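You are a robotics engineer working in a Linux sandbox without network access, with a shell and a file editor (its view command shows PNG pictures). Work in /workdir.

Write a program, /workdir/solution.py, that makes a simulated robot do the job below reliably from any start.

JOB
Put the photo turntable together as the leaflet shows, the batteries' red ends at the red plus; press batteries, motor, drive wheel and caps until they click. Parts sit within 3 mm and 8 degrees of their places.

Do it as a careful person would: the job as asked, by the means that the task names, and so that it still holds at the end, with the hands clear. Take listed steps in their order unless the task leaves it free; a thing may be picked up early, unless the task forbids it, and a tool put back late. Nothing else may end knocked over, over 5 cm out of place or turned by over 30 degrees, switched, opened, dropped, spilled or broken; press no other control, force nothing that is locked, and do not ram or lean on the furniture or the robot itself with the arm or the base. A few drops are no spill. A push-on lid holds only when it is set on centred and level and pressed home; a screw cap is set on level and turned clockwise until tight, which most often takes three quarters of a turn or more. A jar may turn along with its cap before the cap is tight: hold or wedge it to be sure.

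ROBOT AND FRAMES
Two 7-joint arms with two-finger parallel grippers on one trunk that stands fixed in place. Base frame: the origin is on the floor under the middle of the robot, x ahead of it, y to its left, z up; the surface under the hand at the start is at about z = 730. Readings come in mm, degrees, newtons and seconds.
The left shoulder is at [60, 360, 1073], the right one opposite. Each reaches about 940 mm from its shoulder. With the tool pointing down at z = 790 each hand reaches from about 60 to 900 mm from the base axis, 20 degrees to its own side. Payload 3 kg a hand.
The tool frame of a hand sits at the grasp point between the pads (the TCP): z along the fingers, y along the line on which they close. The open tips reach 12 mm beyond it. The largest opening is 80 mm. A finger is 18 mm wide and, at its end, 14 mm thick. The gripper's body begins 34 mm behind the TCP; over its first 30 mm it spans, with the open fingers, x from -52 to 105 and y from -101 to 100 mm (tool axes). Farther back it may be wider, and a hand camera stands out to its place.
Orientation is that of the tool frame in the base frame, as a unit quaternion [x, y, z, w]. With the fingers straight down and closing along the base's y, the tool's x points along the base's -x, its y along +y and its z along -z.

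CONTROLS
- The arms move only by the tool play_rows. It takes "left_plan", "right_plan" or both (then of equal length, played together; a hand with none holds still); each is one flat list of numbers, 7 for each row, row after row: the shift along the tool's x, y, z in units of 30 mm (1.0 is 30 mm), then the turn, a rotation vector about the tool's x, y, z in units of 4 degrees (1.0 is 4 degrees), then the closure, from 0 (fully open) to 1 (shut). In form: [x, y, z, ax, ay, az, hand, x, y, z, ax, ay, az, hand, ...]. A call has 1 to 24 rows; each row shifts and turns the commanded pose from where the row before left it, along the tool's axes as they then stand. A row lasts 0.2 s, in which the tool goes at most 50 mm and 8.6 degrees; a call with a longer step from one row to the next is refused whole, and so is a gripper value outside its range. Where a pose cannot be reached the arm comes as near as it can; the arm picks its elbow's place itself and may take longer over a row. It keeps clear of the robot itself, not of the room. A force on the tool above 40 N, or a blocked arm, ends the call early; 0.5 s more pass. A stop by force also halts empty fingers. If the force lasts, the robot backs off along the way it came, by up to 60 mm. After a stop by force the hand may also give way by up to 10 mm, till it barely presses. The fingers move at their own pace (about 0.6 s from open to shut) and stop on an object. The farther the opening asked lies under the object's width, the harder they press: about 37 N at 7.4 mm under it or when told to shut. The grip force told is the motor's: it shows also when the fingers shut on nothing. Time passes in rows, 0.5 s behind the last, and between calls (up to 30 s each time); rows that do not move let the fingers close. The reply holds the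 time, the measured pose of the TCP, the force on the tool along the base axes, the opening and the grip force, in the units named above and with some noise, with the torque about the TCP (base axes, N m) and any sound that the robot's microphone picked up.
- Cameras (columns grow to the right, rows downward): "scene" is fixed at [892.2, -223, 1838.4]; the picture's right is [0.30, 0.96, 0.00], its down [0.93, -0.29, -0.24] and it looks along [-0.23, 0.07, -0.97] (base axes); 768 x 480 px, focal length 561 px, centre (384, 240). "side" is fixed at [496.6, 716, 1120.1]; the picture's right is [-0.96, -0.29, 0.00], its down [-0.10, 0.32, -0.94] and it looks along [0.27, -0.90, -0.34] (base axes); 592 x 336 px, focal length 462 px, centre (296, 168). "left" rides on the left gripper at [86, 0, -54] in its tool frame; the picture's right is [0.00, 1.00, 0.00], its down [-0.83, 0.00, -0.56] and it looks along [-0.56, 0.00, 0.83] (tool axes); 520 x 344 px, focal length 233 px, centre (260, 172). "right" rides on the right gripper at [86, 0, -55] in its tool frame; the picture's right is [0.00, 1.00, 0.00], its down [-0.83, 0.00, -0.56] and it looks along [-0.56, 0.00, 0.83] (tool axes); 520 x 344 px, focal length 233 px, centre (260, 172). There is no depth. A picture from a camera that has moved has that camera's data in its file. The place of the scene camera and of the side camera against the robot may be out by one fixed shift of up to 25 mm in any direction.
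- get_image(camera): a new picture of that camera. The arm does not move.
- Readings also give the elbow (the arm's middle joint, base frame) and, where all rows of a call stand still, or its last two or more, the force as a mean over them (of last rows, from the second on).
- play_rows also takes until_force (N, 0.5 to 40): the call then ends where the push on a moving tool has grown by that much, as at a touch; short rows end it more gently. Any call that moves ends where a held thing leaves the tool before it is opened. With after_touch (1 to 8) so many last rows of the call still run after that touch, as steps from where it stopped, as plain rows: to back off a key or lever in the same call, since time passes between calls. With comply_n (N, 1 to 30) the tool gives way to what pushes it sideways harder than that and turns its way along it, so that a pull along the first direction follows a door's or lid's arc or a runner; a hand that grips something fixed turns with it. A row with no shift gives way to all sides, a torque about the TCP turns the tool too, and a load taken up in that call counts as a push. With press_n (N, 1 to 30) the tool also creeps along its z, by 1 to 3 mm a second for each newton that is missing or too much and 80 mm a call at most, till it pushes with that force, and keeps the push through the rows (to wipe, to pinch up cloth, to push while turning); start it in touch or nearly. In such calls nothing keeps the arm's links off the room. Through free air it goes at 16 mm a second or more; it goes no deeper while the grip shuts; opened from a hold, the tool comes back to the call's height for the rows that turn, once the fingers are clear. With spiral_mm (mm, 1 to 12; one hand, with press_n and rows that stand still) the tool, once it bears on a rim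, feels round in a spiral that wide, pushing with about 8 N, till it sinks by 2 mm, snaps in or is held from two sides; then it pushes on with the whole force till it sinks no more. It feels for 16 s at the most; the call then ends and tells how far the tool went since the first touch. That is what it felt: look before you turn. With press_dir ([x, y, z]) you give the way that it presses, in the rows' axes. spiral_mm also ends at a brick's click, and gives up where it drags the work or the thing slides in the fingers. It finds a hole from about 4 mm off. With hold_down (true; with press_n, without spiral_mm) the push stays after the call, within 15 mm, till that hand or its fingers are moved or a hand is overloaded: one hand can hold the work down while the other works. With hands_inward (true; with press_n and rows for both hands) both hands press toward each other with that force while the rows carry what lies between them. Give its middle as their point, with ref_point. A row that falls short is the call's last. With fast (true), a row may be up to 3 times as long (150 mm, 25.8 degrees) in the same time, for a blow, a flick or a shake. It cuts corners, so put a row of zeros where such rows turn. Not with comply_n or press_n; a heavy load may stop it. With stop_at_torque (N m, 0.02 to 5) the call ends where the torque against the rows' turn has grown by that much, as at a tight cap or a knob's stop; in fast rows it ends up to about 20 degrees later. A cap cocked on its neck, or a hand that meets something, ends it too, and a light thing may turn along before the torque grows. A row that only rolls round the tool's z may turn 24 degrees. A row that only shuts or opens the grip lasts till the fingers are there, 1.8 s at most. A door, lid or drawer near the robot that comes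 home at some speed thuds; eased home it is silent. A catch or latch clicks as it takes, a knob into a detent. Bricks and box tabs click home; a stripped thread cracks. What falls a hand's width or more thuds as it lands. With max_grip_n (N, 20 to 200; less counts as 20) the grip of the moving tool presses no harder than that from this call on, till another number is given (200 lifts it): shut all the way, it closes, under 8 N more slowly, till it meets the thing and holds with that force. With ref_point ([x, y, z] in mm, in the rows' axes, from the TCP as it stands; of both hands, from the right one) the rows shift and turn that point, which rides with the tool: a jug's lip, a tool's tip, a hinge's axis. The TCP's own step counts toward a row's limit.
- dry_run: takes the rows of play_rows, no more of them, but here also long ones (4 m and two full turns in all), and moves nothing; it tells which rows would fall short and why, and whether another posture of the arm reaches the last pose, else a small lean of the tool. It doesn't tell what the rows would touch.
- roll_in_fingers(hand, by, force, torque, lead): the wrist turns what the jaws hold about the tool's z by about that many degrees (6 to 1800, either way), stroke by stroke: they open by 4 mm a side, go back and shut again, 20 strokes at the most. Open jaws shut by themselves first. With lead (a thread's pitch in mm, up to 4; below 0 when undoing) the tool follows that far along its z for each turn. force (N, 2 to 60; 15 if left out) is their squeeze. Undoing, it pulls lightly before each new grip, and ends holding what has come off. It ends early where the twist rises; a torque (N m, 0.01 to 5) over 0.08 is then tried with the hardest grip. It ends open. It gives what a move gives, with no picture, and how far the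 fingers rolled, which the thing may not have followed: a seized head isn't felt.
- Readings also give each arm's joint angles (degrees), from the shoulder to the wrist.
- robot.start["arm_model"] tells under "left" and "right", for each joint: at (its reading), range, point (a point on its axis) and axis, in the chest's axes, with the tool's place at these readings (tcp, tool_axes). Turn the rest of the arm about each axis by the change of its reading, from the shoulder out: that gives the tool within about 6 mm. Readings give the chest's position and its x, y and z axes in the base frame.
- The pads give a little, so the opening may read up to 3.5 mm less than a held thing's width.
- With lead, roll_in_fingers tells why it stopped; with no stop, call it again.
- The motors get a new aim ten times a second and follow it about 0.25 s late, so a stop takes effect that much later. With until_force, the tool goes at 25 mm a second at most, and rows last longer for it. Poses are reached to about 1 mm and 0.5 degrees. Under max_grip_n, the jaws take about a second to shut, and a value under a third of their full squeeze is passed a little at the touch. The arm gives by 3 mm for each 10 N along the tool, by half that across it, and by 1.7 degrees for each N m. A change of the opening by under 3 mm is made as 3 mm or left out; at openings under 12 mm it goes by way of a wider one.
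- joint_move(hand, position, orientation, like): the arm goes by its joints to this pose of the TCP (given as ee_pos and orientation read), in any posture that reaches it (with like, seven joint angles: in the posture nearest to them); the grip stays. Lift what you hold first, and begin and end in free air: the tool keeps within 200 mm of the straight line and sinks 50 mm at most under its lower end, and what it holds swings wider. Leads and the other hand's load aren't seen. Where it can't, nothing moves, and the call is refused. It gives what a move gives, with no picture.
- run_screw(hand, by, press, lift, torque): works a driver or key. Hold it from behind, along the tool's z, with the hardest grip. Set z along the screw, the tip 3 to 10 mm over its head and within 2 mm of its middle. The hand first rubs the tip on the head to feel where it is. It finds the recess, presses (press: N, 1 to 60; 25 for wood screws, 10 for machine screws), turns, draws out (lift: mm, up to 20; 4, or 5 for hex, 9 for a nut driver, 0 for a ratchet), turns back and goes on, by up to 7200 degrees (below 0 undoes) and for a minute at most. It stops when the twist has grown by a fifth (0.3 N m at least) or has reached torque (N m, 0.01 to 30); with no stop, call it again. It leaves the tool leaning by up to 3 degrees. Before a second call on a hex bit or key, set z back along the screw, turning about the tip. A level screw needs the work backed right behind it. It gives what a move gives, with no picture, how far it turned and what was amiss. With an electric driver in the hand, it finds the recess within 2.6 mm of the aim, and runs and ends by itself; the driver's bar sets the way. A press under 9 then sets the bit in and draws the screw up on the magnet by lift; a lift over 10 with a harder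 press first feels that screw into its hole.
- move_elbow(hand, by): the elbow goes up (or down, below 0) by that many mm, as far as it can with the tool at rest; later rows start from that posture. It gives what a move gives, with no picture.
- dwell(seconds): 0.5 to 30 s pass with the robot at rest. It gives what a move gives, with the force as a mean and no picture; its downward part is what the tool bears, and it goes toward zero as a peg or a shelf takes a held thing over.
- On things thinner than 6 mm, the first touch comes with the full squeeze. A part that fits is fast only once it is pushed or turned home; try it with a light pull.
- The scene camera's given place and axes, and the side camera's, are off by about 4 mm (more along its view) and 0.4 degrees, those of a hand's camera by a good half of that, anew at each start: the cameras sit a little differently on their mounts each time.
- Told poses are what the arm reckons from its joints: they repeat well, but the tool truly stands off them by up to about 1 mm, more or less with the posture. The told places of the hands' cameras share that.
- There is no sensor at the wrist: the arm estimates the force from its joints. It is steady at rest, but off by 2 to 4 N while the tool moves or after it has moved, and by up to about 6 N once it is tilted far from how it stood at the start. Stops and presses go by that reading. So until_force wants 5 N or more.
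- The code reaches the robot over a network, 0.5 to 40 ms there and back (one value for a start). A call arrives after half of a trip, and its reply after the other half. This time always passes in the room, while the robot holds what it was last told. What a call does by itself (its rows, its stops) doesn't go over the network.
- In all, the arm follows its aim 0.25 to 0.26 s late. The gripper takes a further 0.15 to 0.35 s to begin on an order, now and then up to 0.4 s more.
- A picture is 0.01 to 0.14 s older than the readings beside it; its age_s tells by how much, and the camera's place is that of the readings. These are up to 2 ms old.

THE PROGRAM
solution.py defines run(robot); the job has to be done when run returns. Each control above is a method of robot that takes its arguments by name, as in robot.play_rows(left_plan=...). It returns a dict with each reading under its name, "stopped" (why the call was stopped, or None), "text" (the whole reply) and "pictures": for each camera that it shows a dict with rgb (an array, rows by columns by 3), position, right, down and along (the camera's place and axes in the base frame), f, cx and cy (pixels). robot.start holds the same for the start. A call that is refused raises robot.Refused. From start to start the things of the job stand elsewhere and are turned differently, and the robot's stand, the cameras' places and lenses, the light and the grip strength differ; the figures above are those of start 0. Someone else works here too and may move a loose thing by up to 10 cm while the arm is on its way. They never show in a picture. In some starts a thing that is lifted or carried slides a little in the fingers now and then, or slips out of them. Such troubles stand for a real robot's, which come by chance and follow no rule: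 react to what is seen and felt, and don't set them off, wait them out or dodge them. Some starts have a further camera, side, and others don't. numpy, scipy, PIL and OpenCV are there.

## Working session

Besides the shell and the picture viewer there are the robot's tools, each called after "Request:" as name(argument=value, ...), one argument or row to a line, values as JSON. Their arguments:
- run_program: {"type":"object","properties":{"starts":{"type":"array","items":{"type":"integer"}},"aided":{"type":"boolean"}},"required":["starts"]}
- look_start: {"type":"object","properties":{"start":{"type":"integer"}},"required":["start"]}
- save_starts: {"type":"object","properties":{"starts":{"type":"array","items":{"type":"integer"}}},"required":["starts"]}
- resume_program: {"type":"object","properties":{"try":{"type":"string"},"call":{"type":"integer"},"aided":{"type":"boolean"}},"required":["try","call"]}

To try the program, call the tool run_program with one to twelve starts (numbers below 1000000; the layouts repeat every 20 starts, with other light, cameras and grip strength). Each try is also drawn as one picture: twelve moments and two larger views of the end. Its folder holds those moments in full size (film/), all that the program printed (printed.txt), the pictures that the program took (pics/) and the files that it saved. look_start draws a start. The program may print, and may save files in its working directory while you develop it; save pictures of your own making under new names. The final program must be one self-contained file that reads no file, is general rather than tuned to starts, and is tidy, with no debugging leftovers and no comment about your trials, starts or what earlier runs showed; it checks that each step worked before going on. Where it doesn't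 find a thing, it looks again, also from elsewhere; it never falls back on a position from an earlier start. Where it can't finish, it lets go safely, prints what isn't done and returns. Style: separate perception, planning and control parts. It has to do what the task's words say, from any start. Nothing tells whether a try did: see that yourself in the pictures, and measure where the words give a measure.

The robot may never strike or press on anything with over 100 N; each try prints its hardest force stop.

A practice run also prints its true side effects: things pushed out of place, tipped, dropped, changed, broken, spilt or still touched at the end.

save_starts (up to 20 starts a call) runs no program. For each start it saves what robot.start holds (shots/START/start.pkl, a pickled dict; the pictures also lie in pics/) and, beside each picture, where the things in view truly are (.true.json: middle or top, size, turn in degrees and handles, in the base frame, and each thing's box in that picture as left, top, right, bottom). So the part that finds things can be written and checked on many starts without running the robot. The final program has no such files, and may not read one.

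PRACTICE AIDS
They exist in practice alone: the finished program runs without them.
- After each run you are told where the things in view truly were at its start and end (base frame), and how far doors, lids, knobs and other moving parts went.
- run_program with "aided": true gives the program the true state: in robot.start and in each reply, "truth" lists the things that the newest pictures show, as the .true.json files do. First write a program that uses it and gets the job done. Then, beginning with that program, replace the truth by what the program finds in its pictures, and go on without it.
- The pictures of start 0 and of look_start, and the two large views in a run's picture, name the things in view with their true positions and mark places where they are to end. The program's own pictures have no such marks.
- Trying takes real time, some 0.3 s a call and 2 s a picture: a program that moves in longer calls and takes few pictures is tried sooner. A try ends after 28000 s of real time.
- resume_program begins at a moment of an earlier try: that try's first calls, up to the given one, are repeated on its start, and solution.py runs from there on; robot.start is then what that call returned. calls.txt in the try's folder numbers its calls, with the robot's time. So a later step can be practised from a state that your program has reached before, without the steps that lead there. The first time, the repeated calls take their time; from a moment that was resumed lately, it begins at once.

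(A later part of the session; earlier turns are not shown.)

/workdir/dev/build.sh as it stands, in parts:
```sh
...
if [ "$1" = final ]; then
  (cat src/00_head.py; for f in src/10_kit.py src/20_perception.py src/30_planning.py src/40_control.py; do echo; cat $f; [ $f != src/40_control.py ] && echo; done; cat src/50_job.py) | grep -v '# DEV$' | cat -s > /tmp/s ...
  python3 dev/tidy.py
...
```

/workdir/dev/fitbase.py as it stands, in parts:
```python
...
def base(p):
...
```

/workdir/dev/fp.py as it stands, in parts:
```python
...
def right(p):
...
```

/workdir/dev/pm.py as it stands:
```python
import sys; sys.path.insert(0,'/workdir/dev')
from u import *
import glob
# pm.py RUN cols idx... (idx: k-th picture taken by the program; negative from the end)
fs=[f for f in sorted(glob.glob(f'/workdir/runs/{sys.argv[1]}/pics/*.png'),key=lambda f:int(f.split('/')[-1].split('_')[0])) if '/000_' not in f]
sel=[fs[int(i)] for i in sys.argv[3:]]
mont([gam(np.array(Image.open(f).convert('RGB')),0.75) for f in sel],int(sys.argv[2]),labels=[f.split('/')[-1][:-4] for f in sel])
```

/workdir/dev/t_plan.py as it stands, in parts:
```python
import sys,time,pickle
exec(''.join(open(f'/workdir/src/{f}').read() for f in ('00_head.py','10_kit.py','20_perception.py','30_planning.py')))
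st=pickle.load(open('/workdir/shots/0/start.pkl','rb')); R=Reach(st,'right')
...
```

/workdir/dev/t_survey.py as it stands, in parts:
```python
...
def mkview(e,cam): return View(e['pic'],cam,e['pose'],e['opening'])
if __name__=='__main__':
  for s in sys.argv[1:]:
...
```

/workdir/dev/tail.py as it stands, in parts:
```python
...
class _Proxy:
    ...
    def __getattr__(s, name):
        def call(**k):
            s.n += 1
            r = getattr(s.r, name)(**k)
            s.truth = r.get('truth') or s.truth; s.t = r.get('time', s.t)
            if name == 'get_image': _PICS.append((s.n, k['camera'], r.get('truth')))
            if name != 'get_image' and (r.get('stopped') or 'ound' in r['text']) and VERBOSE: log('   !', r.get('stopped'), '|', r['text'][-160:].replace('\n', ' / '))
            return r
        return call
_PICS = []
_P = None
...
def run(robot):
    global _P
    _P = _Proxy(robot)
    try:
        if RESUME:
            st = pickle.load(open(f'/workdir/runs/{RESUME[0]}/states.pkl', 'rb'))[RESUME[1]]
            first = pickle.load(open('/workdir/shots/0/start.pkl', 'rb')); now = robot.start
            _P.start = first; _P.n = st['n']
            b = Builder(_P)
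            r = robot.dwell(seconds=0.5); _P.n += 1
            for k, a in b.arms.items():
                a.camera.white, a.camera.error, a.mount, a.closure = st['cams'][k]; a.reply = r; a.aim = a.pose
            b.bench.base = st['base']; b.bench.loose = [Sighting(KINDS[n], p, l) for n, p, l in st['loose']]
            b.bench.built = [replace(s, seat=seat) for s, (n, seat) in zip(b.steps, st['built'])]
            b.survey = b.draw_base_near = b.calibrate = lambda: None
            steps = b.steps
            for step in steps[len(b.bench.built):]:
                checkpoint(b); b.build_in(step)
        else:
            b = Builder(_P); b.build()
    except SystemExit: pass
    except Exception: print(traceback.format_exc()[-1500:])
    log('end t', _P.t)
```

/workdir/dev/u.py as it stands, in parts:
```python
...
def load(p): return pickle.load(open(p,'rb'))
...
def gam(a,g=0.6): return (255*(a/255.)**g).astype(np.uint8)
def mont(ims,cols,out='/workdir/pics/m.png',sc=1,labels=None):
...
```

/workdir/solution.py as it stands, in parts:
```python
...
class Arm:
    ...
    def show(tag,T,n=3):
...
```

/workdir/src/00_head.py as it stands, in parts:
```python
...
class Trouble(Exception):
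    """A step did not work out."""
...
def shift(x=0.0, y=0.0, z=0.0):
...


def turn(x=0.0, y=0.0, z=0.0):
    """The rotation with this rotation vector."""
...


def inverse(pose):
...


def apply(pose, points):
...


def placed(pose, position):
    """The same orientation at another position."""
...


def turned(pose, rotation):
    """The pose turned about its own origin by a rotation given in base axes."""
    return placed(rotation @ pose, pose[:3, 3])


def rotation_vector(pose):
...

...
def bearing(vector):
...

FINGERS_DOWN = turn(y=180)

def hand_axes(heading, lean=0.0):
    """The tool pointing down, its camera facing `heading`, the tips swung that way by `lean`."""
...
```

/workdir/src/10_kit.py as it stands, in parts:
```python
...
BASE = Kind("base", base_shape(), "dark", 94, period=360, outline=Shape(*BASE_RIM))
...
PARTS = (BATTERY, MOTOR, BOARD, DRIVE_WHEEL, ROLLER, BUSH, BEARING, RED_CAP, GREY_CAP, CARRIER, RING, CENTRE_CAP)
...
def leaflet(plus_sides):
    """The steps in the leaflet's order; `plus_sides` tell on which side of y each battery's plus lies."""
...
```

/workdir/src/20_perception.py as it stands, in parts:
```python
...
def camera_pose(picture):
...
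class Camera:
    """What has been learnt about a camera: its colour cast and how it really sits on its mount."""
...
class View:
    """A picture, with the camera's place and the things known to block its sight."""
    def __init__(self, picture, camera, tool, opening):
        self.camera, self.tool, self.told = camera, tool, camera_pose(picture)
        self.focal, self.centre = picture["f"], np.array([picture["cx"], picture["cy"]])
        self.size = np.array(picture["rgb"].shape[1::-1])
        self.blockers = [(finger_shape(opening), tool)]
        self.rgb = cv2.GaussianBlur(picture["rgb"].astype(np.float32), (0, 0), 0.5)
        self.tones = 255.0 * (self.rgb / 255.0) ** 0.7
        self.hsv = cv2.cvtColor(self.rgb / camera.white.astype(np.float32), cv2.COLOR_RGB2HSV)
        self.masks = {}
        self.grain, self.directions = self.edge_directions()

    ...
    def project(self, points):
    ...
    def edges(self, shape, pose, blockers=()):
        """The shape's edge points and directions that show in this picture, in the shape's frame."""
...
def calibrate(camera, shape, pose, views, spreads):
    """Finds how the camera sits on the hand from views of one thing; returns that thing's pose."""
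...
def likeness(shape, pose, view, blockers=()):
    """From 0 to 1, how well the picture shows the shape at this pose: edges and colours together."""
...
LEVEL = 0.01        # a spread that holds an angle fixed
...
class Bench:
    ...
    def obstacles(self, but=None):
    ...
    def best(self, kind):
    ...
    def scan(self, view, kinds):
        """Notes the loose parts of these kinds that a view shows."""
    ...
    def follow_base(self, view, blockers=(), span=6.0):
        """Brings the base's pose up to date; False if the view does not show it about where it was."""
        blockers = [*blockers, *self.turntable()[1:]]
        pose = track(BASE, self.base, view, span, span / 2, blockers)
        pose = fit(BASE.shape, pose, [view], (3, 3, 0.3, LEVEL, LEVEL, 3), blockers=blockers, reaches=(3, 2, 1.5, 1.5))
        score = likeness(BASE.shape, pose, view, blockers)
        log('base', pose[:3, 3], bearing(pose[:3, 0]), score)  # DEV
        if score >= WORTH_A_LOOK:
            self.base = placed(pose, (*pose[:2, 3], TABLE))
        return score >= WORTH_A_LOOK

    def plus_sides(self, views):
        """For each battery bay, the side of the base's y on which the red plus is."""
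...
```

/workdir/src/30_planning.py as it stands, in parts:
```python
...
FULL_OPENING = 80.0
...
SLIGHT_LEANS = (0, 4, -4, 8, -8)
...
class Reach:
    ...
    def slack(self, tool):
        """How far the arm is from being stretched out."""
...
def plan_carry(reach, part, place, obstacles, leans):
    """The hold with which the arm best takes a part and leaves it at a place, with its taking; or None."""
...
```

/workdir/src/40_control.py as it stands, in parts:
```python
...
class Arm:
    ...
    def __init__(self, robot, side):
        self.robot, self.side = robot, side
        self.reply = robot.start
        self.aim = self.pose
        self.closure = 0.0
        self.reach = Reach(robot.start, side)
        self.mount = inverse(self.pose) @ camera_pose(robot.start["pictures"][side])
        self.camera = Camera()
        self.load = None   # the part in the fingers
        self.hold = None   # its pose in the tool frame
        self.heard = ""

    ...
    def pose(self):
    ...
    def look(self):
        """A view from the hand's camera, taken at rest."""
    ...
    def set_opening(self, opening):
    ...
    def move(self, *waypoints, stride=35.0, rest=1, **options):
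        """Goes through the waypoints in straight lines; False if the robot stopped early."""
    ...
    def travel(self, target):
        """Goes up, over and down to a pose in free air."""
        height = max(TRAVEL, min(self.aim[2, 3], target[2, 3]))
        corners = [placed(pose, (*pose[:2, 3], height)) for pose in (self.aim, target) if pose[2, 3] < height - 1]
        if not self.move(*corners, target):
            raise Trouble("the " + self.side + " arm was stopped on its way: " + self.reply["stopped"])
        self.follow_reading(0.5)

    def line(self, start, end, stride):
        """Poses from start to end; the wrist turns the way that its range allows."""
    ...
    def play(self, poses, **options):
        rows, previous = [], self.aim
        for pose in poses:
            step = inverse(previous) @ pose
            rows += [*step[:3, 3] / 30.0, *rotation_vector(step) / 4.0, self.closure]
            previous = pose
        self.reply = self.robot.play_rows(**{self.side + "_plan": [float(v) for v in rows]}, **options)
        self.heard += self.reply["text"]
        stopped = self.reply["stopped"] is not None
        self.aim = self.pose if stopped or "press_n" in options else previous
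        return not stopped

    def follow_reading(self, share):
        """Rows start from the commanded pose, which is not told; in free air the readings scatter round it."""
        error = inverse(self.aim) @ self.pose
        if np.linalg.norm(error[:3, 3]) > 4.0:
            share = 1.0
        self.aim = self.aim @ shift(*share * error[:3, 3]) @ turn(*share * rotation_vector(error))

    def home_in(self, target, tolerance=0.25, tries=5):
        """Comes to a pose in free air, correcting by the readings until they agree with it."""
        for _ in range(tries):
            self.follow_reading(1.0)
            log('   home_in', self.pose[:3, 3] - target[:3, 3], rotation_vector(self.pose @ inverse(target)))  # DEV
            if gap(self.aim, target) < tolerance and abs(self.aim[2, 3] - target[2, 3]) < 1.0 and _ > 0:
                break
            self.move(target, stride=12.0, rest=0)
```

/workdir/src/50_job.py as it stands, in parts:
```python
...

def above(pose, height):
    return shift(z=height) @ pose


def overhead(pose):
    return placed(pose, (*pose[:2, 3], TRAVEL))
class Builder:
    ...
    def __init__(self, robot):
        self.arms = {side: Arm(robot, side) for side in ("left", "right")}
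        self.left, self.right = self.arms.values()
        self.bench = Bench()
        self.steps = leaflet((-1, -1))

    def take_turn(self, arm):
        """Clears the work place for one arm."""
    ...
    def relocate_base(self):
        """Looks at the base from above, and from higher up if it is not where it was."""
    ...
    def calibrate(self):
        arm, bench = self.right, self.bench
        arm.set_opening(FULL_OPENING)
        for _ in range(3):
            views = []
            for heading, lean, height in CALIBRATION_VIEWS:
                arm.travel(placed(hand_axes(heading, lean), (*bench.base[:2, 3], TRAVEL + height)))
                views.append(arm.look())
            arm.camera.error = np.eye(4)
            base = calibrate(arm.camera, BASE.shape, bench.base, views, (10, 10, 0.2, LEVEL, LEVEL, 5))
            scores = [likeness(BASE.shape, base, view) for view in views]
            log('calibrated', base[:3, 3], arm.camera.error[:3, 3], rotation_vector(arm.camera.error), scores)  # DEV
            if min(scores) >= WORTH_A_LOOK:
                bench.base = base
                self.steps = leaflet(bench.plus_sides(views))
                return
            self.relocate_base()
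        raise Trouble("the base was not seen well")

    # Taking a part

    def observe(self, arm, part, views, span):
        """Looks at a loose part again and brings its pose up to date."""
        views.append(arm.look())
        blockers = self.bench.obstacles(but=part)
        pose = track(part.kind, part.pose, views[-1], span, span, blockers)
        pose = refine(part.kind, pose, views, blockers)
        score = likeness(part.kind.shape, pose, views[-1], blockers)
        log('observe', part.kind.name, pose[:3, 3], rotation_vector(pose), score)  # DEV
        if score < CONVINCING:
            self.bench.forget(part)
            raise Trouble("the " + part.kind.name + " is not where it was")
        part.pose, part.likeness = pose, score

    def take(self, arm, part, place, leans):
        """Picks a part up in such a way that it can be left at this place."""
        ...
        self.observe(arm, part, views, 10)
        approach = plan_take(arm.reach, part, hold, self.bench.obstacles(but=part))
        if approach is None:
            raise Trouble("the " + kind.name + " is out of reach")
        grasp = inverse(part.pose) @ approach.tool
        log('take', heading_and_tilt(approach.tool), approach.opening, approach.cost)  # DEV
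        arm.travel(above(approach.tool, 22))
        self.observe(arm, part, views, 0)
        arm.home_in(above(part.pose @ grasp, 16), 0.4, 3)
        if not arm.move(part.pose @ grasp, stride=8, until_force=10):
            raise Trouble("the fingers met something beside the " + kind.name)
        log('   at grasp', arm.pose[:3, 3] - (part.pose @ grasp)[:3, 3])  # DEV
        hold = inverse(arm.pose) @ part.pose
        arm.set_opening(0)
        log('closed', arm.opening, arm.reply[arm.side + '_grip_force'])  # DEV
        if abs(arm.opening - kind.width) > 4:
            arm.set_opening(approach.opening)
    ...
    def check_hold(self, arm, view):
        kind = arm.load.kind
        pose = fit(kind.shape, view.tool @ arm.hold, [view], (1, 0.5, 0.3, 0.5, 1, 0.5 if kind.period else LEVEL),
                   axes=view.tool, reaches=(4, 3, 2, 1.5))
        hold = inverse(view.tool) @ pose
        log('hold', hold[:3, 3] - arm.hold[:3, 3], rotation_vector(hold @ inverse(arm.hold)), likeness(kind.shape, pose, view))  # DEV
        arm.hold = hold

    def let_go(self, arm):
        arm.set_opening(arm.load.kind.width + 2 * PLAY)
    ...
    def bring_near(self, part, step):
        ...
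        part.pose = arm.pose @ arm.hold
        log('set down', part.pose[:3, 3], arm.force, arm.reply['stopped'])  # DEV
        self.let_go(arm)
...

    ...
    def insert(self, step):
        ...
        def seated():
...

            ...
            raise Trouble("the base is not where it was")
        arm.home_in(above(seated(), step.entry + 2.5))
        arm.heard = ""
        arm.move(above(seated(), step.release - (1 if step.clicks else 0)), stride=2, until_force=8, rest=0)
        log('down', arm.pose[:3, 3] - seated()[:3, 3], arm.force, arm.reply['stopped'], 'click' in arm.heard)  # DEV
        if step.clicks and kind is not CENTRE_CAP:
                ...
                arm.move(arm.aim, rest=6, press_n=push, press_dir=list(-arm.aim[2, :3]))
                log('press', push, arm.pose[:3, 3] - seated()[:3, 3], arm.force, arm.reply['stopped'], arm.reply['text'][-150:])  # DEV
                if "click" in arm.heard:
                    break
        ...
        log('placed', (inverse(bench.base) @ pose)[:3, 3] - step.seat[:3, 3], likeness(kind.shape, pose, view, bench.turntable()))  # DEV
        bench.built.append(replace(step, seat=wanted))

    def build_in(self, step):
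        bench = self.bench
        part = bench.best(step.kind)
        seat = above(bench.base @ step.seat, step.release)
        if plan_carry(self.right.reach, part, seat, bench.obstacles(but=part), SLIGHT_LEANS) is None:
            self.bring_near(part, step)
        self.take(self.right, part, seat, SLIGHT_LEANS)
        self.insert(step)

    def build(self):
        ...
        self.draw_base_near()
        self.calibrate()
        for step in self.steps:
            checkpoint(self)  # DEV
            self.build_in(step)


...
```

View /workdir/pics/m.png

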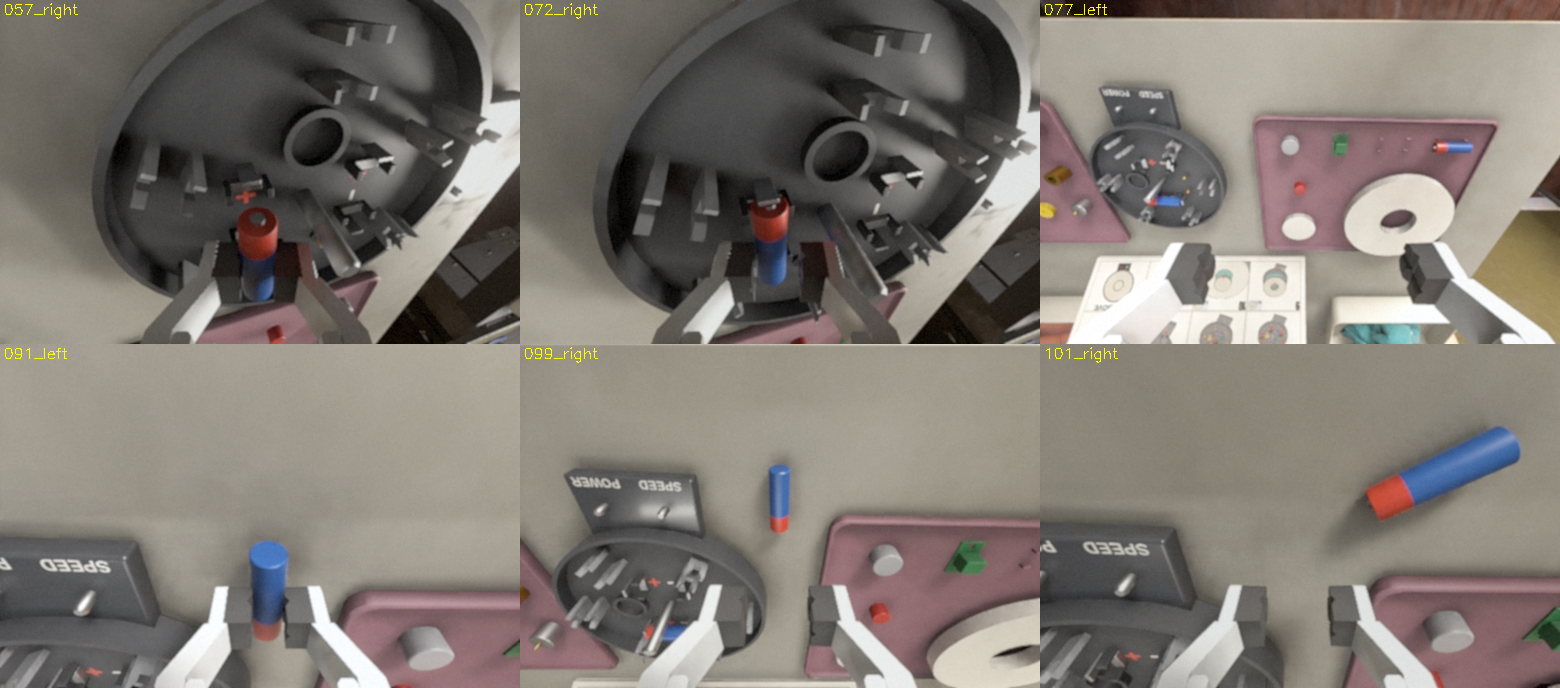

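Request:
run_program(
  starts=[20],
  aided=true,
)

```text
start 20: the program ran to its end; ended at 123 s after 98 calls; force stops 0; side effects: none; picture: runs/009_start20/film.png
truly, at the start (base frame, mm): turntable base middle [791.0, -207.0, 759.0], turned -91.0 degrees; roller middle [669.0, -355.0, 747.0], turned -90.0 degrees; roller middle [669.0, -407.0, 747.0], turned -90.0 degrees; roller middle [669.0, -459.0, 747.0], turned -90.0 degrees; roller middle [669.0, -511.0, 747.0], turned -90.0 degrees; roller middle [669.0, -563.0, 747.0], turned -90.0 degrees; roller middle [669.0, -615.0, 747.0], turned -90.0 degrees; circuit board middle [691.0, 55.0, 742.0], turned -91.0 degrees; brass bush middle [740.0, -360.0, 746.0], turned -90.0 degrees; thrust bearing middle [740.0, -425.0, 744.0], turned -90.0 degrees; carrier wheel middle [805.0, -553.0, 745.0], turned -90.0 degrees; platter ring middle [826.0, 163.0, 749.0], turned -91.0 degrees; battery middle [692.0, 210.0, 742.0], turned -91.0 degrees; battery middle [691.0, 130.0, 742.0], turned -91.0 degrees; motor middle [805.0, -360.0, 748.0], turned -90.0 degrees; drive wheel middle [817.0, -431.0, 739.0], turned 5.0 degrees
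truly, at the end (base frame, mm): turntable base middle [787.0, -222.0, 759.0], turned -99.0 degrees; roller middle [669.0, -355.0, 747.0], turned -90.0 degrees; roller middle [669.0, -407.0, 747.0], turned -90.0 degrees; roller middle [669.0, -459.0, 747.0], turned -90.0 degrees; roller middle [669.0, -511.0, 747.0], turned -90.0 degrees; roller middle [669.0, -563.0, 747.0], turned -90.0 degrees; roller middle [669.0, -615.0, 747.0], turned -90.0 degrees; circuit board middle [691.0, 55.0, 742.0], turned -91.0 degrees; brass bush middle [740.0, -360.0, 746.0], turned -90.0 degrees; thrust bearing middle [740.0, -425.0, 744.0], turned -90.0 degrees; carrier wheel middle [805.0, -553.0, 745.0], turned -90.0 degrees; platter ring middle [826.0, 163.0, 749.0], turned -91.0 degrees; battery middle [692.0, 210.0, 742.0], turned -91.0 degrees; battery middle [691.0, 130.0, 742.0], turned -91.0 degrees; motor middle [805.0, -360.0, 748.0], turned -90.0 degrees; drive wheel middle [817.0, -431.0, 739.0], turned 5.0 degrees
arrive [-0.10  0.20 -0.40] [ 0.00  0.20  0.00] [ 0.00  0.20  0.00] [ 0.00  0.20  0.00] [ 0.00  0.20  0.00] [ 0.00  0.10  0.00] [ 0.16 -0.00  0.00]
down20 [ 0.50  0.30 -0.10] [ 0.50  0.30  0.00] [ 0.40  0.30  0.00] [ 0.40  0.30  0.00] [ 0.16 -0.00  0.00]
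down20 [ 0.60  0.10 -0.10] [ 0.60  0.10  0.00] [ 0.60  0.00  0.00] [ 0.60  0.00  0.00] [ 0.16 -0.00  0.00]
(1, 0, 0) [-0.40  0.00  0.00] [-0.40  0.10  0.00] [-0.40  0.00  0.00] [-0.40  0.10  0.00] [ 0.16 -0.00  0.00]
(0, 1, 0) [ 0.40 -0.50  0.10] [ 0.40 -0.60  0.20] [ 0.40 -0.60  0.20] [ 0.40 -0.60  0.20] [ 0.16 -0.00  0.00]
(-1, 0, 0) [-0.10 -0.20  0.00] [-0.10 -0.30  0.00] [-0.10 -0.30  0.00] [-0.10 -0.30  0.00] [ 0.16 -0.00  0.00]
(0, -1, 0) [ 0.40  0.00  0.30] [ 0.40  0.10  0.30] [ 0.40  0.10  0.30] [ 0.40  0.10  0.30] [ 0.16 -0.00  0.00]
(0.4, 0, 0) [ 0.00  0.10  0.30] [ 0.00  0.10  0.30] [ 0.00  0.10  0.30] [ 0.00  0.10  0.30] [ 0.16 -0.00  0.00]
(0, 0.4, 0) [ 0.00 -0.30  0.30] [ 0.00 -0.30  0.30] [ 0.00 -0.30  0.30] [ 0.00 -0.30  0.30] [ 0.16 -0.00  0.00]
(0, 0, -3) [ 0.10 -0.50 -0.10] [ 0.10 -0.60  0.00] [ 0.10 -0.60  0.00] [ 0.10 -0.60  0.00] [ 0.16 -0.00  0.00]
(0, 0, -3) [ 0.00 -0.30  0.00] [ 0.00 -0.40  0.10] [ 0.00 -0.40  0.10] [ 0.00 -0.40  0.10] [ 0.16 -0.00  0.00]
(0, 0, -3) [ 0.30 -0.50  0.10] [ 0.20 -0.60  0.10] [ 0.20 -0.60  0.00] [ 0.20 -0.60  0.10] [ 0.16 -0.00  0.00]
h 90 10 [ 0.20  0.50  0.00] [ 0.90  0.60  8.50] [ 2.00  0.90 11.90] [ 2.80  1.00 15.60] [ 3.70  1.20 18.90]
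h 90 2 [ 0.40  0.20  0.30] [ 0.90  0.50  8.20] [ 2.00  0.50 11.90] [ 2.80  1.00 15.10] [ 3.70  1.20 18.60]
h 30 10 [ 0.40  0.60  0.20] [ 0.20  0.40  0.90] [ 0.20  0.40  0.10] [ 0.30  0.40 -0.20] [ 0.40  0.50  0.10]
h 30 2 [ 0.10  0.40  0.30] [ 0.40  0.50  0.20] [ 0.30  0.30 -0.10] [ 0.00  0.10  0.20] [ 0.20  0.30  0.50]
h -30 10 [ 0.50  0.40  0.30] [ 0.00 -0.30  0.10] [ 0.30  0.10 -0.40] [ 0.20  0.10  0.60] [ 0.40 -0.20 -0.20]
h -30 2 [ 0.10  0.30  0.70] [ 0.50  0.20  0.00] [ 0.00  0.30  0.10] [ 0.20  0.30  0.30] [ 0.10  0.30 -0.20]
h -90 10 [ 0.60  0.00  0.90] [ 0.20  0.60 -0.10] [ 0.20  0.50 -0.10] [-0.40 -0.10 -0.10] [ 0.00  0.20  0.30]
h -90 2 [ 0.20  0.30  0.40] [ 0.60  0.10 -0.10] [ 0.30  0.50  0.10] [ 0.40  0.50  0.30] [-0.10  0.00  0.20]
```

```bash
cd /workdir; cat runs/009_start20/printed.txt | head -16
```

```text
arrive [-0.10  0.20 -0.40] [ 0.00  0.20  0.00] [ 0.00  0.20  0.00] [ 0.00  0.20  0.00] [ 0.00  0.20  0.00] [ 0.00  0.10  0.00] [ 0.16 -0.00  0.00]
down20 [ 0.50  0.30 -0.10] [ 0.50  0.30  0.00] [ 0.40  0.30  0.00] [ 0.40  0.30  0.00] [ 0.16 -0.00  0.00]
down20 [ 0.60  0.10 -0.10] [ 0.60  0.10  0.00] [ 0.60  0.00  0.00] [ 0.60  0.00  0.00] [ 0.16 -0.00  0.00]
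(1, 0, 0) [-0.40  0.00  0.00] [-0.40  0.10  0.00] [-0.40  0.00  0.00] [-0.40  0.10  0.00] [ 0.16 -0.00  0.00]
(0, 1, 0) [ 0.40 -0.50  0.10] [ 0.40 -0.60  0.20] [ 0.40 -0.60  0.20] [ 0.40 -0.60  0.20] [ 0.16 -0.00  0.00]
(-1, 0, 0) [-0.10 -0.20  0.00] [-0.10 -0.30  0.00] [-0.10 -0.30  0.00] [-0.10 -0.30  0.00] [ 0.16 -0.00  0.00]
(0, -1, 0) [ 0.40  0.00  0.30] [ 0.40  0.10  0.30] [ 0.40  0.10  0.30] [ 0.40  0.10  0.30] [ 0.16 -0.00  0.00]
(0.4, 0, 0) [ 0.00  0.10  0.30] [ 0.00  0.10  0.30] [ 0.00  0.10  0.30] [ 0.00  0.10  0.30] [ 0.16 -0.00  0.00]
(0, 0.4, 0) [ 0.00 -0.30  0.30] [ 0.00 -0.30  0.30] [ 0.00 -0.30  0.30] [ 0.00 -0.30  0.30] [ 0.16 -0.00  0.00]
(0, 0, -3) [ 0.10 -0.50 -0.10] [ 0.10 -0.60  0.00] [ 0.10 -0.60  0.00] [ 0.10 -0.60  0.00] [ 0.16 -0.00  0.00]
(0, 0, -3) [ 0.00 -0.30  0.00] [ 0.00 -0.40  0.10] [ 0.00 -0.40  0.10] [ 0.00 -0.40  0.10] [ 0.16 -0.00  0.00]
(0, 0, -3) [ 0.30 -0.50  0.10] [ 0.20 -0.60  0.10] [ 0.20 -0.60  0.00] [ 0.20 -0.60  0.10] [ 0.16 -0.00  0.00]
h 90 10 [ 0.20  0.50  0.00] [ 0.90  0.60  8.50] [ 2.00  0.90 11.90] [ 2.80  1.00 15.60] [ 3.70  1.20 18.90]
h 90 2 [ 0.40  0.20  0.30] [ 0.90  0.50  8.20] [ 2.00  0.50 11.90] [ 2.80  1.00 15.10] [ 3.70  1.20 18.60]
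h 30 10 [ 0.40  0.60  0.20] [ 0.20  0.40  0.90] [ 0.20  0.40  0.10] [ 0.30  0.40 -0.20] [ 0.40  0.50  0.10]
h 30 2 [ 0.10  0.40  0.30] [ 0.40  0.50  0.20] [ 0.30  0.30 -0.10] [ 0.00  0.10  0.20] [ 0.20  0.30  0.50]
```

```bash
cd /workdir
python3 - <<'EOF'
p='/workdir/src/40_control.py'; s=open(p).read()
a=s.index('        stopped = self.reply["stopped"] is not None'); b=s.index('    def follow_reading')
s=s[:a]+'''        stopped = self.reply["stopped"] is not None
        self.aim = nearest_on([self.aim, *poses], self.pose) if stopped else previous
        if "press_n" in options:
            self.aim = placed(self.aim, (*self.aim[:2, 3], self.pose[2, 3]))
        return not stopped

'''+s[b:]
s=s.replace('self.heard += self.reply["text"]','self.clicked |= any(sound in self.reply["text"].partition("heard:")[2] for sound in ("snap", "click"))').replace('self.heard = ""','self.clicked = False')
a=s.index('    def home_in')
s=s[:a]+'''    def home_in(self, target, steps=3):
        """Comes down to a pose in short steps, each of which corrects a share of what the readings show."""
        for remaining in range(steps - 1, -1, -1):
            self.follow_reading(0.4)
            self.move(above(target, 1.5 * remaining), stride=8.0, rest=0)
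            log('   home_in', self.pose[:3, 3] - above(target, 1.5 * remaining)[:3, 3], rotation_vector(self.pose @ inverse(target)))  # DEV
'''
s=s.replace("self.follow_reading(0.5)","self.follow_reading(0.3)")
open(p,'w').write(s)
p='/workdir/src/00_head.py'; s=open(p).read()
s=s.replace('''def turned(pose''','''def above(pose, height):
    return shift(z=height) @ pose


def turned(pose''')
s=s.replace('''FINGERS_DOWN = turn''','''def nearest_on(path, pose):
    """The pose on a path of poses that is nearest to the given one."""
    def between(start, end, share):
        step = inverse(start) @ end
        return start @ shift(*share * step[:3, 3]) @ turn(*share * rotation_vector(step))

    def distance(other):
        step = inverse(other) @ pose
        return np.linalg.norm(step[:3, 3]) + 0.1 * np.linalg.norm(rotation_vector(step))

    return min((between(start, end, share) for start, end in zip(path, path[1:]) for share in np.linspace(0, 1, 21)),
               key=distance)


FINGERS_DOWN = turn''')
open(p,'w').write(s)
p='/workdir/src/50_job.py'; s=open(p).read()
s=s.replace('''def above(pose, height):
    return shift(z=height) @ pose


''','')
s=s.replace('arm.heard = ""','arm.clicked = False').replace("'click' in arm.heard",'arm.clicked').replace('"click" in arm.heard','arm.clicked').replace(", arm.reply['stopped'], arm.reply['text'][-150:])",", arm.clicked)").replace("arm.force, arm.reply['stopped'], arm.clicked","arm.force, arm.clicked").replace("arm.force, arm.reply['stopped'])","arm.force)")
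s=s.replace("arm.home_in(above(part.pose @ grasp, 16), 0.4, 3)","arm.home_in(above(part.pose @ grasp, 14), 2)")
s=s.replace("above(seated(), step.entry + 2.5))","above(seated(), step.entry + 1.5))")
s=s.replace('''rotation_vector(pose), score)  # DEV
''','''rotation_vector(pose), score)  # DEV
        mark('observe', views[-1], part.kind, pose)  # DEV
''')
s=s.replace('''        arm.hold = hold

''','''        mark('hold', view, kind, pose)  # DEV
        arm.hold = hold

''')
s=s.replace('''        bench.built.append(''','''        mark('placed', view, kind, pose)  # DEV
        bench.built.append(''')
s=s.replace('''                self.steps = leaflet(bench.plus_sides(views))
                return
            self.relocate_base()
        raise Trouble("the base was not seen well")
''','''                self.steps = leaflet(bench.plus_sides(views))
                return
            self.relocate_base()
        raise Trouble("the base was not seen well")

    def calibrate_left(self):
        """Finds how the left camera sits from views of the base, whose place is known by now."""
        arm, bench = self.left, self.bench
        self.take_turn(arm)
        views = []
        for heading in (-45, -120):
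            arm.travel(placed(hand_axes(heading), bench.base[:3, 3] + (-10, 80, 100)))
            views.append(arm.look())
        calibrate(arm.camera, BASE.shape, bench.base, views, (0.5, 0.5, 0.2, LEVEL, LEVEL, 0.2))
        log('left', arm.camera.error[:3, 3], rotation_vector(arm.camera.error), [likeness(BASE.shape, bench.base, view) for view in views], arm.reach.slack(arm.aim))  # DEV
''')
s=s.replace('''        self.calibrate()
        for''','''        self.calibrate()
        self.calibrate_left()
        for''')
s=s.replace('''    def build_in(self, step):
        bench = self.bench
        part = bench.best(step.kind)
        seat = above(bench.base @ step.seat, step.release)
        if plan_carry(self.right.reach, part, seat, bench.obstacles(but=part), SLIGHT_LEANS) is None:
            self.bring_near(part, step)
        self.take(self.right, part, seat, SLIGHT_LEANS)
        self.insert(step)
''','''    def find(self, kind):
        """A loose part of this kind; looks where one was last seen, then everywhere."""
        bench = self.bench
        spots = [(670, -220), (670, -480), (670, 150)]
        if self.last_seen is not None:
            spots.insert(0, (min(self.last_seen[0] - 60, 700), self.last_seen[1]))
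        for x, y in spots:
            if bench.best(kind):
                break
            arm = self.left if y > 60 else self.right
            self.take_turn(arm)
            arm.travel(placed(FINGERS_DOWN, (x, y, 940)))
            arm.set_opening(FULL_OPENING)
            bench.scan(arm.look(), [kind])
        if not bench.best(kind):
            raise Trouble("the " + kind.name + " was not found")
        return bench.best(kind)

    def build_in(self, step):
        bench = self.bench
        for attempt in range(3):
            try:
                part = self.find(step.kind)
                self.last_seen = part.pose[:3, 3]
                seat = above(bench.base @ step.seat, step.release)
                if plan_carry(self.right.reach, part, seat, bench.obstacles(but=part), SLIGHT_LEANS) is None:
                    self.bring_near(part, step)
                    self.last_seen = part.pose[:3, 3]
                self.take(self.right, part, seat, SLIGHT_LEANS)
                break
            except Trouble as trouble:
                print(trouble)
        self.insert(step)
''').replace('''        self.steps = leaflet((-1, -1))
''','''        self.steps = leaflet((-1, -1))
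        self.last_seen = None
''')
open(p,'w').write(s)
p='/workdir/src/20_perception.py'; s=open(p).read()
s=s.replace('''bearing(pose[:3, 0]), score)  # DEV
''','''bearing(pose[:3, 0]), score)  # DEV
        mark('base', view, BASE, pose)  # DEV
''')
s=s.replace('''        self.camera, self.tool, self.told = camera, tool, camera_pose(picture)
''','''        self.camera, self.tool, self.told = camera, tool, camera_pose(picture)
        self.raw = picture, opening  # DEV
''')
open(p,'w').write(s)
p='/workdir/dev/tail.py'; s=open(p).read()
s=s.replace('''            if name != 'get_image' and (r.get('stopped') or 'ound' in r['text']) and VERBOSE: log('   !', r.get('stopped'), '|', r['text'][-160:].replace('\\n', ' / '))
''','''            if name != 'get_image':
                st = r.get('stopped') or ''; tx = r['text']
                extra = [l for l in tx.split('\\n') if l and not l.startswith(('time', 'left_', 'right_', 'chest', 'stopped in row'))]
                if 'as was asked' in st: log('   ! touch')
                elif st: log('   !', st)
                if extra: log('   >', ' / '.join(extra)[:300])
''')
s=s.replace('''KINDS = ''','''_MARKS = []
def mark(tag, view, kind, pose):
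    _MARKS.append(dict(n=_P.n, tag=tag, pic=view.raw[0], opening=view.raw[1], tool=view.tool, white=view.camera.white, error=view.camera.error.copy(), kind=kind.name, pose=pose, truth=_P.truth))
KINDS = ''')
s=s.replace("    log('end t', _P.t)","    log('end t', _P.t)\n    pickle.dump(_MARKS, open('marks.pkl', 'wb'))")
open(p,'w').write(s)
EOF
cat > dev/ov.py <<'EOF'
import sys; sys.path.insert(0,'/workdir/dev')
from u import load,mont,gam
exec(''.join(open(f'/workdir/src/{f}').read() for f in ('00_head.py','10_kit.py','20_perception.py','30_planning.py')))
def log(*a): pass
def mark(*a): pass
KINDS={k.name:k for k in (BASE,)+PARTS}
def mk(m): return View(m['pic'],Camera(m['white'],m['error']),m['tool'],m['opening'])
def draw(v,kind,pose,size=380,blockers=()):
    P,T=v.edges(kind.shape,pose,blockers); px=v.project(apply(pose,P))
    if not len(px): px=v.project(pose[:3,3][None])
    c=(px.min(0)+px.max(0))/2; h=max(np.ptp(px,axis=0).max()/2+10,24); s=size/2/h
    M=np.array([[s,0,size/2-s*c[0]+s*.5-.5],[0,s,size/2-s*c[1]+s*.5-.5]])
    im=cv2.warpAffine(gam(v.raw[0]['rgb'],.7),M,(size,size),flags=cv2.INTER_CUBIC)
    for p in (px-c)*s+size/2: cv2.circle(im,tuple(((p-.5)*8).astype(int)),8,(0,255,0),-1,cv2.LINE_AA,3)
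    return im
if __name__=='__main__':
    M=load(f'/workdir/runs/{sys.argv[1]}/marks.pkl'); sel=[m for m in M if any(a==str(m['n'])+m['tag'][0] or a==m['kind'].split()[-1] or a==m['tag'] for a in sys.argv[3:])]
    mont([draw(mk(m),KINDS[m['kind']],m['pose'],300) for m in sel],int(sys.argv[2]),labels=[f"{m['n']}{m['tag']}" for m in sel])
EOF
dev/build.sh dev 6
```

```text
(no output)
```

Request:
run_program(
  starts=[26],
  aided=true,
)

```text
start 26: the program ran to its end; ended at 265 s after 184 calls; force stops 0; side effects: none; picture: runs/010_start26/film.png
truly, at the start (base frame, mm): turntable base middle [785.0, -200.0, 759.0], turned -90.0 degrees; roller middle [669.0, -355.0, 747.0], turned -90.0 degrees; roller middle [669.0, -407.0, 747.0], turned -90.0 degrees; roller middle [669.0, -459.0, 747.0], turned -90.0 degrees; roller middle [669.0, -511.0, 747.0], turned -90.0 degrees; roller middle [669.0, -563.0, 747.0], turned -90.0 degrees; roller middle [669.0, -615.0, 747.0], turned -90.0 degrees; circuit board middle [688.0, 48.0, 742.0], turned -93.0 degrees; brass bush middle [740.0, -360.0, 746.0], turned -90.0 degrees; thrust bearing middle [740.0, -425.0, 744.0], turned -90.0 degrees; carrier wheel middle [805.0, -553.0, 745.0], turned -90.0 degrees; platter ring middle [826.0, 152.0, 749.0], turned -93.0 degrees; battery middle [694.0, 203.0, 742.0], turned -93.0 degrees; battery middle [690.0, 123.0, 742.0], turned -93.0 degrees; motor middle [805.0, -360.0, 748.0], turned -90.0 degrees; drive wheel middle [805.0, -425.0, 739.0], turned -90.0 degrees
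truly, at the end (base frame, mm): turntable base middle [731.0, -203.0, 759.0], turned -91.0 degrees; roller middle [814.0, -169.0, 759.0], turned -151.0 degrees; roller middle [669.0, -407.0, 747.0], turned -90.0 degrees; roller middle [669.0, -459.0, 747.0], turned -90.0 degrees; roller middle [669.0, -511.0, 747.0], turned -90.0 degrees; roller middle [669.0, -563.0, 747.0], turned -90.0 degrees; roller middle [669.0, -615.0, 747.0], turned -90.0 degrees; circuit board middle [752.0, -165.0, 752.0], turned -91.0 degrees; brass bush middle [740.0, -360.0, 746.0], turned -90.0 degrees; thrust bearing middle [740.0, -425.0, 744.0], turned -90.0 degrees; carrier wheel middle [805.0, -553.0, 745.0], turned -90.0 degrees; platter ring middle [826.0, 152.0, 749.0], turned -93.0 degrees; battery middle [783.0, -204.0, 753.0], turned -92.0 degrees; battery middle [720.0, -202.0, 753.0], turned -92.0 degrees; motor middle [751.0, -239.0, 756.0], turned 2.0 degrees; drive wheel middle [751.0, -253.0, 765.0], turned 29.0 degrees
50 2.40 10.30] False
 161    > right joints allow a turn about the tool's z of: [220.0, -160.0]
 161 press 20 [2.45 -0.68 7.24] [-1.50 -1.00 19.10] False
 162    > right joints allow a turn about the tool's z of: [220.0, -160.0]
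 162 press 28 [3.55 -1.98 6.24] [-3.90 -3.00 26.80] False
 163    > right joints allow a turn about the tool's z of: [220.0, -160.0]
 164    > right joints allow a turn about the tool's z of: [220.0, -160.0]
 165 base [751.67 -203.82 730.21] -1.34 0.65
 165 placed [0.88 2.41 0.13] 0.08
 165 === step 5 roller t 243.90
 166    > right joints allow a turn about the tool's z of: [220.0, -160.0]
 167    > right joints allow a turn about the tool's z of: [240.0, -160.0]
 168 observe roller [668.54 -353.65 743.00] [0.00 -0.00 90.20] 0.60
 168 take (90.20 [0.00 0.00 0.00]) 34 2.08
 169    > right joints allow a turn about the tool's z of: [240.0, -160.0]
 170 observe roller [668.56 -355.50 746.15] [0.00 -0.00 89.83] 0.52
 171    > right joints allow a turn about the tool's z of: [240.0, -160.0]
 171    home_in [0.34 0.30 0.25] [-0.16 0.32 0.33]
 172    > right joints allow a turn about the tool's z of: [240.0, -160.0]
 172    home_in [0.34 -0.00 0.45] [0.24 -0.08 -0.23]
 173    > right joints allow a turn about the tool's z of: [240.0, -160.0]
 173    at grasp [-0.36 -0.20 0.15]
 174    > right joints allow a turn about the tool's z of: [240.0, -160.0]
 174 closed 20.90 35.40
 175    > right joints allow a turn about the tool's z of: [240.0, -160.0]
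 175 leave (28.51 [0.04 -0.24 0.00]) 1.91
 176    > right joints allow a turn about the tool's z of: [140.0, -210.0]
 177 hold [-0.32 -0.99 -0.32] [0.00 -0.35 -0.23] 0.54
 177 base [751.20 -203.54 730.01] -1.29 0.75
 178    > right joints allow a turn about the tool's z of: [140.0, -210.0]
 178    home_in [0.53 -0.33 0.58] [0.18 0.19 -0.09]
 179    > right joints allow a turn about the tool's z of: [140.0, -210.0]
 179    home_in [-0.07 0.37 -0.12] [0.18 0.19 -0.09]
 180    > right joints allow a turn about the tool's z of: [140.0, -210.0]
 180    home_in [0.33 -0.13 -0.02] [-0.21 -0.15 -0.09]
 181    > right joints allow a turn about the tool's z of: [140.0, -210.0]
 181 down [0.43 -0.03 1.08] [0.50 1.50 0.30] False
 182    > right joints allow a turn about the tool's z of: [140.0, -210.0]
 183    > right joints allow a turn about the tool's z of: [140.0, -210.0]
 184 base [751.13 -203.82 729.91] -1.26 0.75
 184 placed [-0.08 -0.04 -0.49] 0.52
 184 === step 6 roller t 264.50
 184 end t 264.50
```

```bash
cd /workdir; grep -v home_in runs/010_start26/printed.txt | cut -c1-200 | head -130
```

```text
   1    > left joints allow a turn about the tool's z of: [200.0, -120.0]
   2    > right joints allow a turn about the tool's z of: [110.0, -250.0]
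   5    > right joints allow a turn about the tool's z of: [140.0, -230.0]
   7    > right joints allow a turn about the tool's z of: [130.0, -190.0]
   8    > left joints allow a turn about the tool's z of: [260.0, -110.0]
  10 survey ((red cap 0.95) (platter ring 0.92) (centre cap 0.90) (grey cap 0.87) (drive wheel 0.86) (brass bush 0.86) (motor 0.84) (thrust bearing 0.79) (circuit board 0.75) (carrier wheel 0.71) (gre
  11    > left joints allow a turn about the tool's z of: [200.0, -120.0]
  12    > right joints allow a turn about the tool's z of: [120.0, -250.0]
  13 base [805.35 -199.98 729.68] 0.09 0.73
  14    > right joints allow a turn about the tool's z of: [120.0, -250.0]
  15    > right joints allow a turn about the tool's z of: [130.0, -250.0]
  16 base [805.09 -199.97 729.47] 0.20 0.72
  17    > right joints allow a turn about the tool's z of: [130.0, -250.0]
  18    > right joints allow a turn about the tool's z of: [140.0, -260.0]
  19    > right joints allow a turn about the tool's z of: [140.0, -260.0]
  20    > right joints allow a turn about the tool's z of: [130.0, -250.0]
  21 base [746.40 -201.32 729.77] -0.71 0.75
  22    > right joints allow a turn about the tool's z of: [130.0, -250.0]
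  23    > right joints allow a turn about the tool's z of: [130.0, -250.0]
  25    > right joints allow a turn about the tool's z of: [40.0, -340.0]
  27    > right joints allow a turn about the tool's z of: [140.0, -260.0]
  29    > right joints allow a turn about the tool's z of: [220.0, -160.0]
  31    > right joints allow a turn about the tool's z of: [320.0, -90.0]
  33    > right joints allow a turn about the tool's z of: [310.0, -70.0]
  34 calibrated [747.29 -202.02 729.91] [0.59 0.91 -0.03] [0.03 -0.45 0.10] (0.72 0.69 0.75 0.71 0.69 0.69)
  35    > right joints allow a turn about the tool's z of: [170.0, -190.0]
  36    > left hand out of reach, approached as far as the arm can: row 18 (row 18: the arm is stretched; short by 30.0 mm and 2.0 degrees) / left joints allow a turn about the tool's z of: [200.0, -1
  38    > left hand out of reach, approached as far as the arm can: row 2 (row 2: the arm is stretched; short by 5.0 mm and 8.0 degrees) / left joints allow a turn about the tool's z of: [190.0, -140.
  39 left [1.71 3.53 4.19] [0.24 -0.15 0.19] (0.61 0.63) -0.01
  39 === step 0 battery t 75.70
  40    > left joints allow a turn about the tool's z of: [190.0, -140.0]
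  41    > left joints allow a turn about the tool's z of: [250.0, -110.0]
  42 spot [633.87 -108.48 737.20] [0.00 0.00 0.00]
  43    > left joints allow a turn about the tool's z of: [250.0, -110.0]
  44    > left joints allow a turn about the tool's z of: [160.0, -230.0]
  45 observe battery [693.11 202.88 742.35] [-0.00 -0.00 -93.05] 0.69
  45 take (-93.05 [-0.00 0.00 0.00]) 26 2.15
  46    > left joints allow a turn about the tool's z of: [160.0, -230.0]
  47 observe battery [693.08 202.84 742.40] [-0.00 -0.00 -92.91] 0.66
  48    > left joints allow a turn about the tool's z of: [160.0, -230.0]
  49    > left joints allow a turn about the tool's z of: [160.0, -230.0]
  50    > left joints allow a turn about the tool's z of: [160.0, -230.0]
  50    at grasp [-0.38 0.16 -0.40]
  51    > left joints allow a turn about the tool's z of: [160.0, -230.0]
  51 closed 13.10 36.00
  52    > left joints allow a turn about the tool's z of: [160.0, -230.0]
  53    > left joints allow a turn about the tool's z of: [270.0, -100.0]
  54 hold [-1.03 0.17 -0.42] [-0.01 -1.39 0.66] 0.60
  55    ! touch
  55    > left joints allow a turn about the tool's z of: [270.0, -100.0]
  55 set down [634.42 -108.56 736.81] [-0.10 -1.10 1.10]
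  56    > left joints allow a turn about the tool's z of: [270.0, -100.0]
  57    > left joints allow a turn about the tool's z of: [270.0, -100.0]
  58    > left joints allow a turn about the tool's z of: [240.0, -120.0]
  59    > right joints allow a turn about the tool's z of: [130.0, -190.0]
  60    > right joints allow a turn about the tool's z of: [130.0, -270.0]
  61 observe battery [633.81 -109.26 736.38] [-0.14 -1.03 -0.14] 0.76
  61 take (-0.14 [-0.14 -1.03 0.00]) 26 1.25
  62    > right joints allow a turn about the tool's z of: [130.0, -270.0]
  63 observe battery [633.53 -109.26 737.25] [-0.14 -1.03 -0.29] 0.76
  64    > right joints allow a turn about the tool's z of: [130.0, -270.0]
  65    > right joints allow a turn about the tool's z of: [130.0, -270.0]
  66    > right joints allow a turn about the tool's z of: [130.0, -270.0]
  66    at grasp [-0.38 0.03 -0.15]
  67    > right joints allow a turn about the tool's z of: [130.0, -270.0]
  67 closed 13.10 36.80
  68    > right joints allow a turn about the tool's z of: [130.0, -270.0]
  68 leave (-91.04 [0.03 14.75 0.00]) 10.11
  69    > right joints allow a turn about the tool's z of: [20.0, -320.0]
  70 hold [0.88 -0.94 -0.10] [-0.00 0.94 -0.40] 0.71
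  70 base [747.31 -201.65 730.21] -1.22 0.71
  71    > right joints allow a turn about the tool's z of: [20.0, -320.0]
  72    > right joints allow a turn about the tool's z of: [20.0, -320.0]
  73    > right joints allow a turn about the tool's z of: [20.0, -320.0]
  74    ! touch
  74    > right joints allow a turn about the tool's z of: [20.0, -320.0]
  74 down [-0.29 0.07 4.25] [-2.00 1.20 -3.10] False
  75    > right joints allow a turn about the tool's z of: [20.0, -320.0] / heard: snap
  75 press 12 [1.71 0.17 1.25] [-6.80 -0.10 12.30] True
  76    > right joints allow a turn about the tool's z of: [20.0, -320.0]
  77    > right joints allow a turn about the tool's z of: [20.0, -320.0]
  78 base [749.80 -202.61 729.92] -1.22 0.71
  78 placed [-0.04 1.04 1.21] 0.71
  78 === step 1 battery t 130.50
  79    > right joints allow a turn about the tool's z of: [20.0, -320.0]
  80    > right joints allow a turn about the tool's z of: [150.0, -190.0]
  81    > right joints allow a turn about the tool's z of: [170.0, -170.0]
  82 observe battery [690.04 122.16 742.16] [-0.00 -0.00 -92.84] 0.79
the battery is out of reach
  83    > right joints allow a turn about the tool's z of: [170.0, -170.0]
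  84    > right joints allow a turn about the tool's z of: [170.0, -170.0]
  85 observe battery [689.59 122.24 742.11] [-0.00 -0.00 -92.75] 0.78
  85 take (87.25 [4.00 -0.19 0.00]) 26 2.85
  86    > right joints allow a turn about the tool's z of: [170.0, -170.0]
  87 observe battery [689.70 122.03 742.50] [-0.00 -0.00 -92.58] 0.67
  88    > right joints allow a turn about the tool's z of: [170.0, -170.0]
  89    > right joints allow a turn about the tool's z of: [170.0, -170.0]
  90    > right joints allow a turn about the tool's z of: [170.0, -170.0]
  90    at grasp [-0.19 -0.06 0.11]
  91    > right joints allow a turn about the tool's z of: [170.0, -170.0]
  91 closed 12.90 35.70
  92    > right joints allow a turn about the tool's z of: [170.0, -170.0]
  92 leave (89.37 [3.69 -15.04 0.00]) 7.10
  93    > right joints allow a turn about the tool's z of: [230.0, -170.0]
  94 hold [-1.13 -0.89 0.15] [-0.02 -0.25 -0.25] 0.63
  94 base [748.00 -202.83 730.06] -1.10 0.72
  95    > right joints allow a turn about the tool's z of: [230.0, -170.0]
  96    > right joints allow a turn about the tool's z of: [230.0, -170.0]
  97    > right joints allow a turn about the tool's z of: [230.0, -170.0]
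  98    > right joints allow a turn about the tool's z of: [230.0, -170.0] / heard: snap
  98 down [0.58 -0.02 1.26] [-1.00 0.60 5.80] True
  99    > right joints allow a turn about the tool's z of: [230.0, -170.0]
  99 press 12 [0.48 -0.02 0.86] [-2.50 0.60 12.10] True
 100    > right joints allow a turn about the tool's z of: [230.0, -170.0]
 101    > right joints allow a turn about the tool's z of: [230.0, -170.0]
 102 base [747.94 -203.67 729.87] -0.97 0.73
 102 placed [-0.17 -0.38 0.56] 0.63
 102 === step 2 motor t 160.20
 103    > right joints allow a turn about the tool's z of: [230.0, -170.0]
 104    > right joints allow a turn about the tool's z of: [130.0, -230.0]
 105 observe motor [807.84 -360.75 730.72] [0.00 0.00 -0.00] 0.88
 105 take (-0.00 [0.00 0.00 0.00]) 36 1.12
 106    > right joints allow a turn about the tool's z of: [130.0, -230.0]
 107 observe motor [806.27 -360.52 733.56] [-0.00 0.00 0.00] 0.74
 108    > right joints allow a turn about the tool's z of: [130.0, -230.0]
 109    > right joints allow a turn about the tool's z of: [130.0, -230.0]
 110    > right joints allow a turn about the tool's z of: [130.0, -230.0]
 110    at grasp [0.13 -0.18 -0.36]
 111    > right joints allow a turn about the tool's z of: [130.0, -230.0]
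 111 closed 22.80 36.10
```

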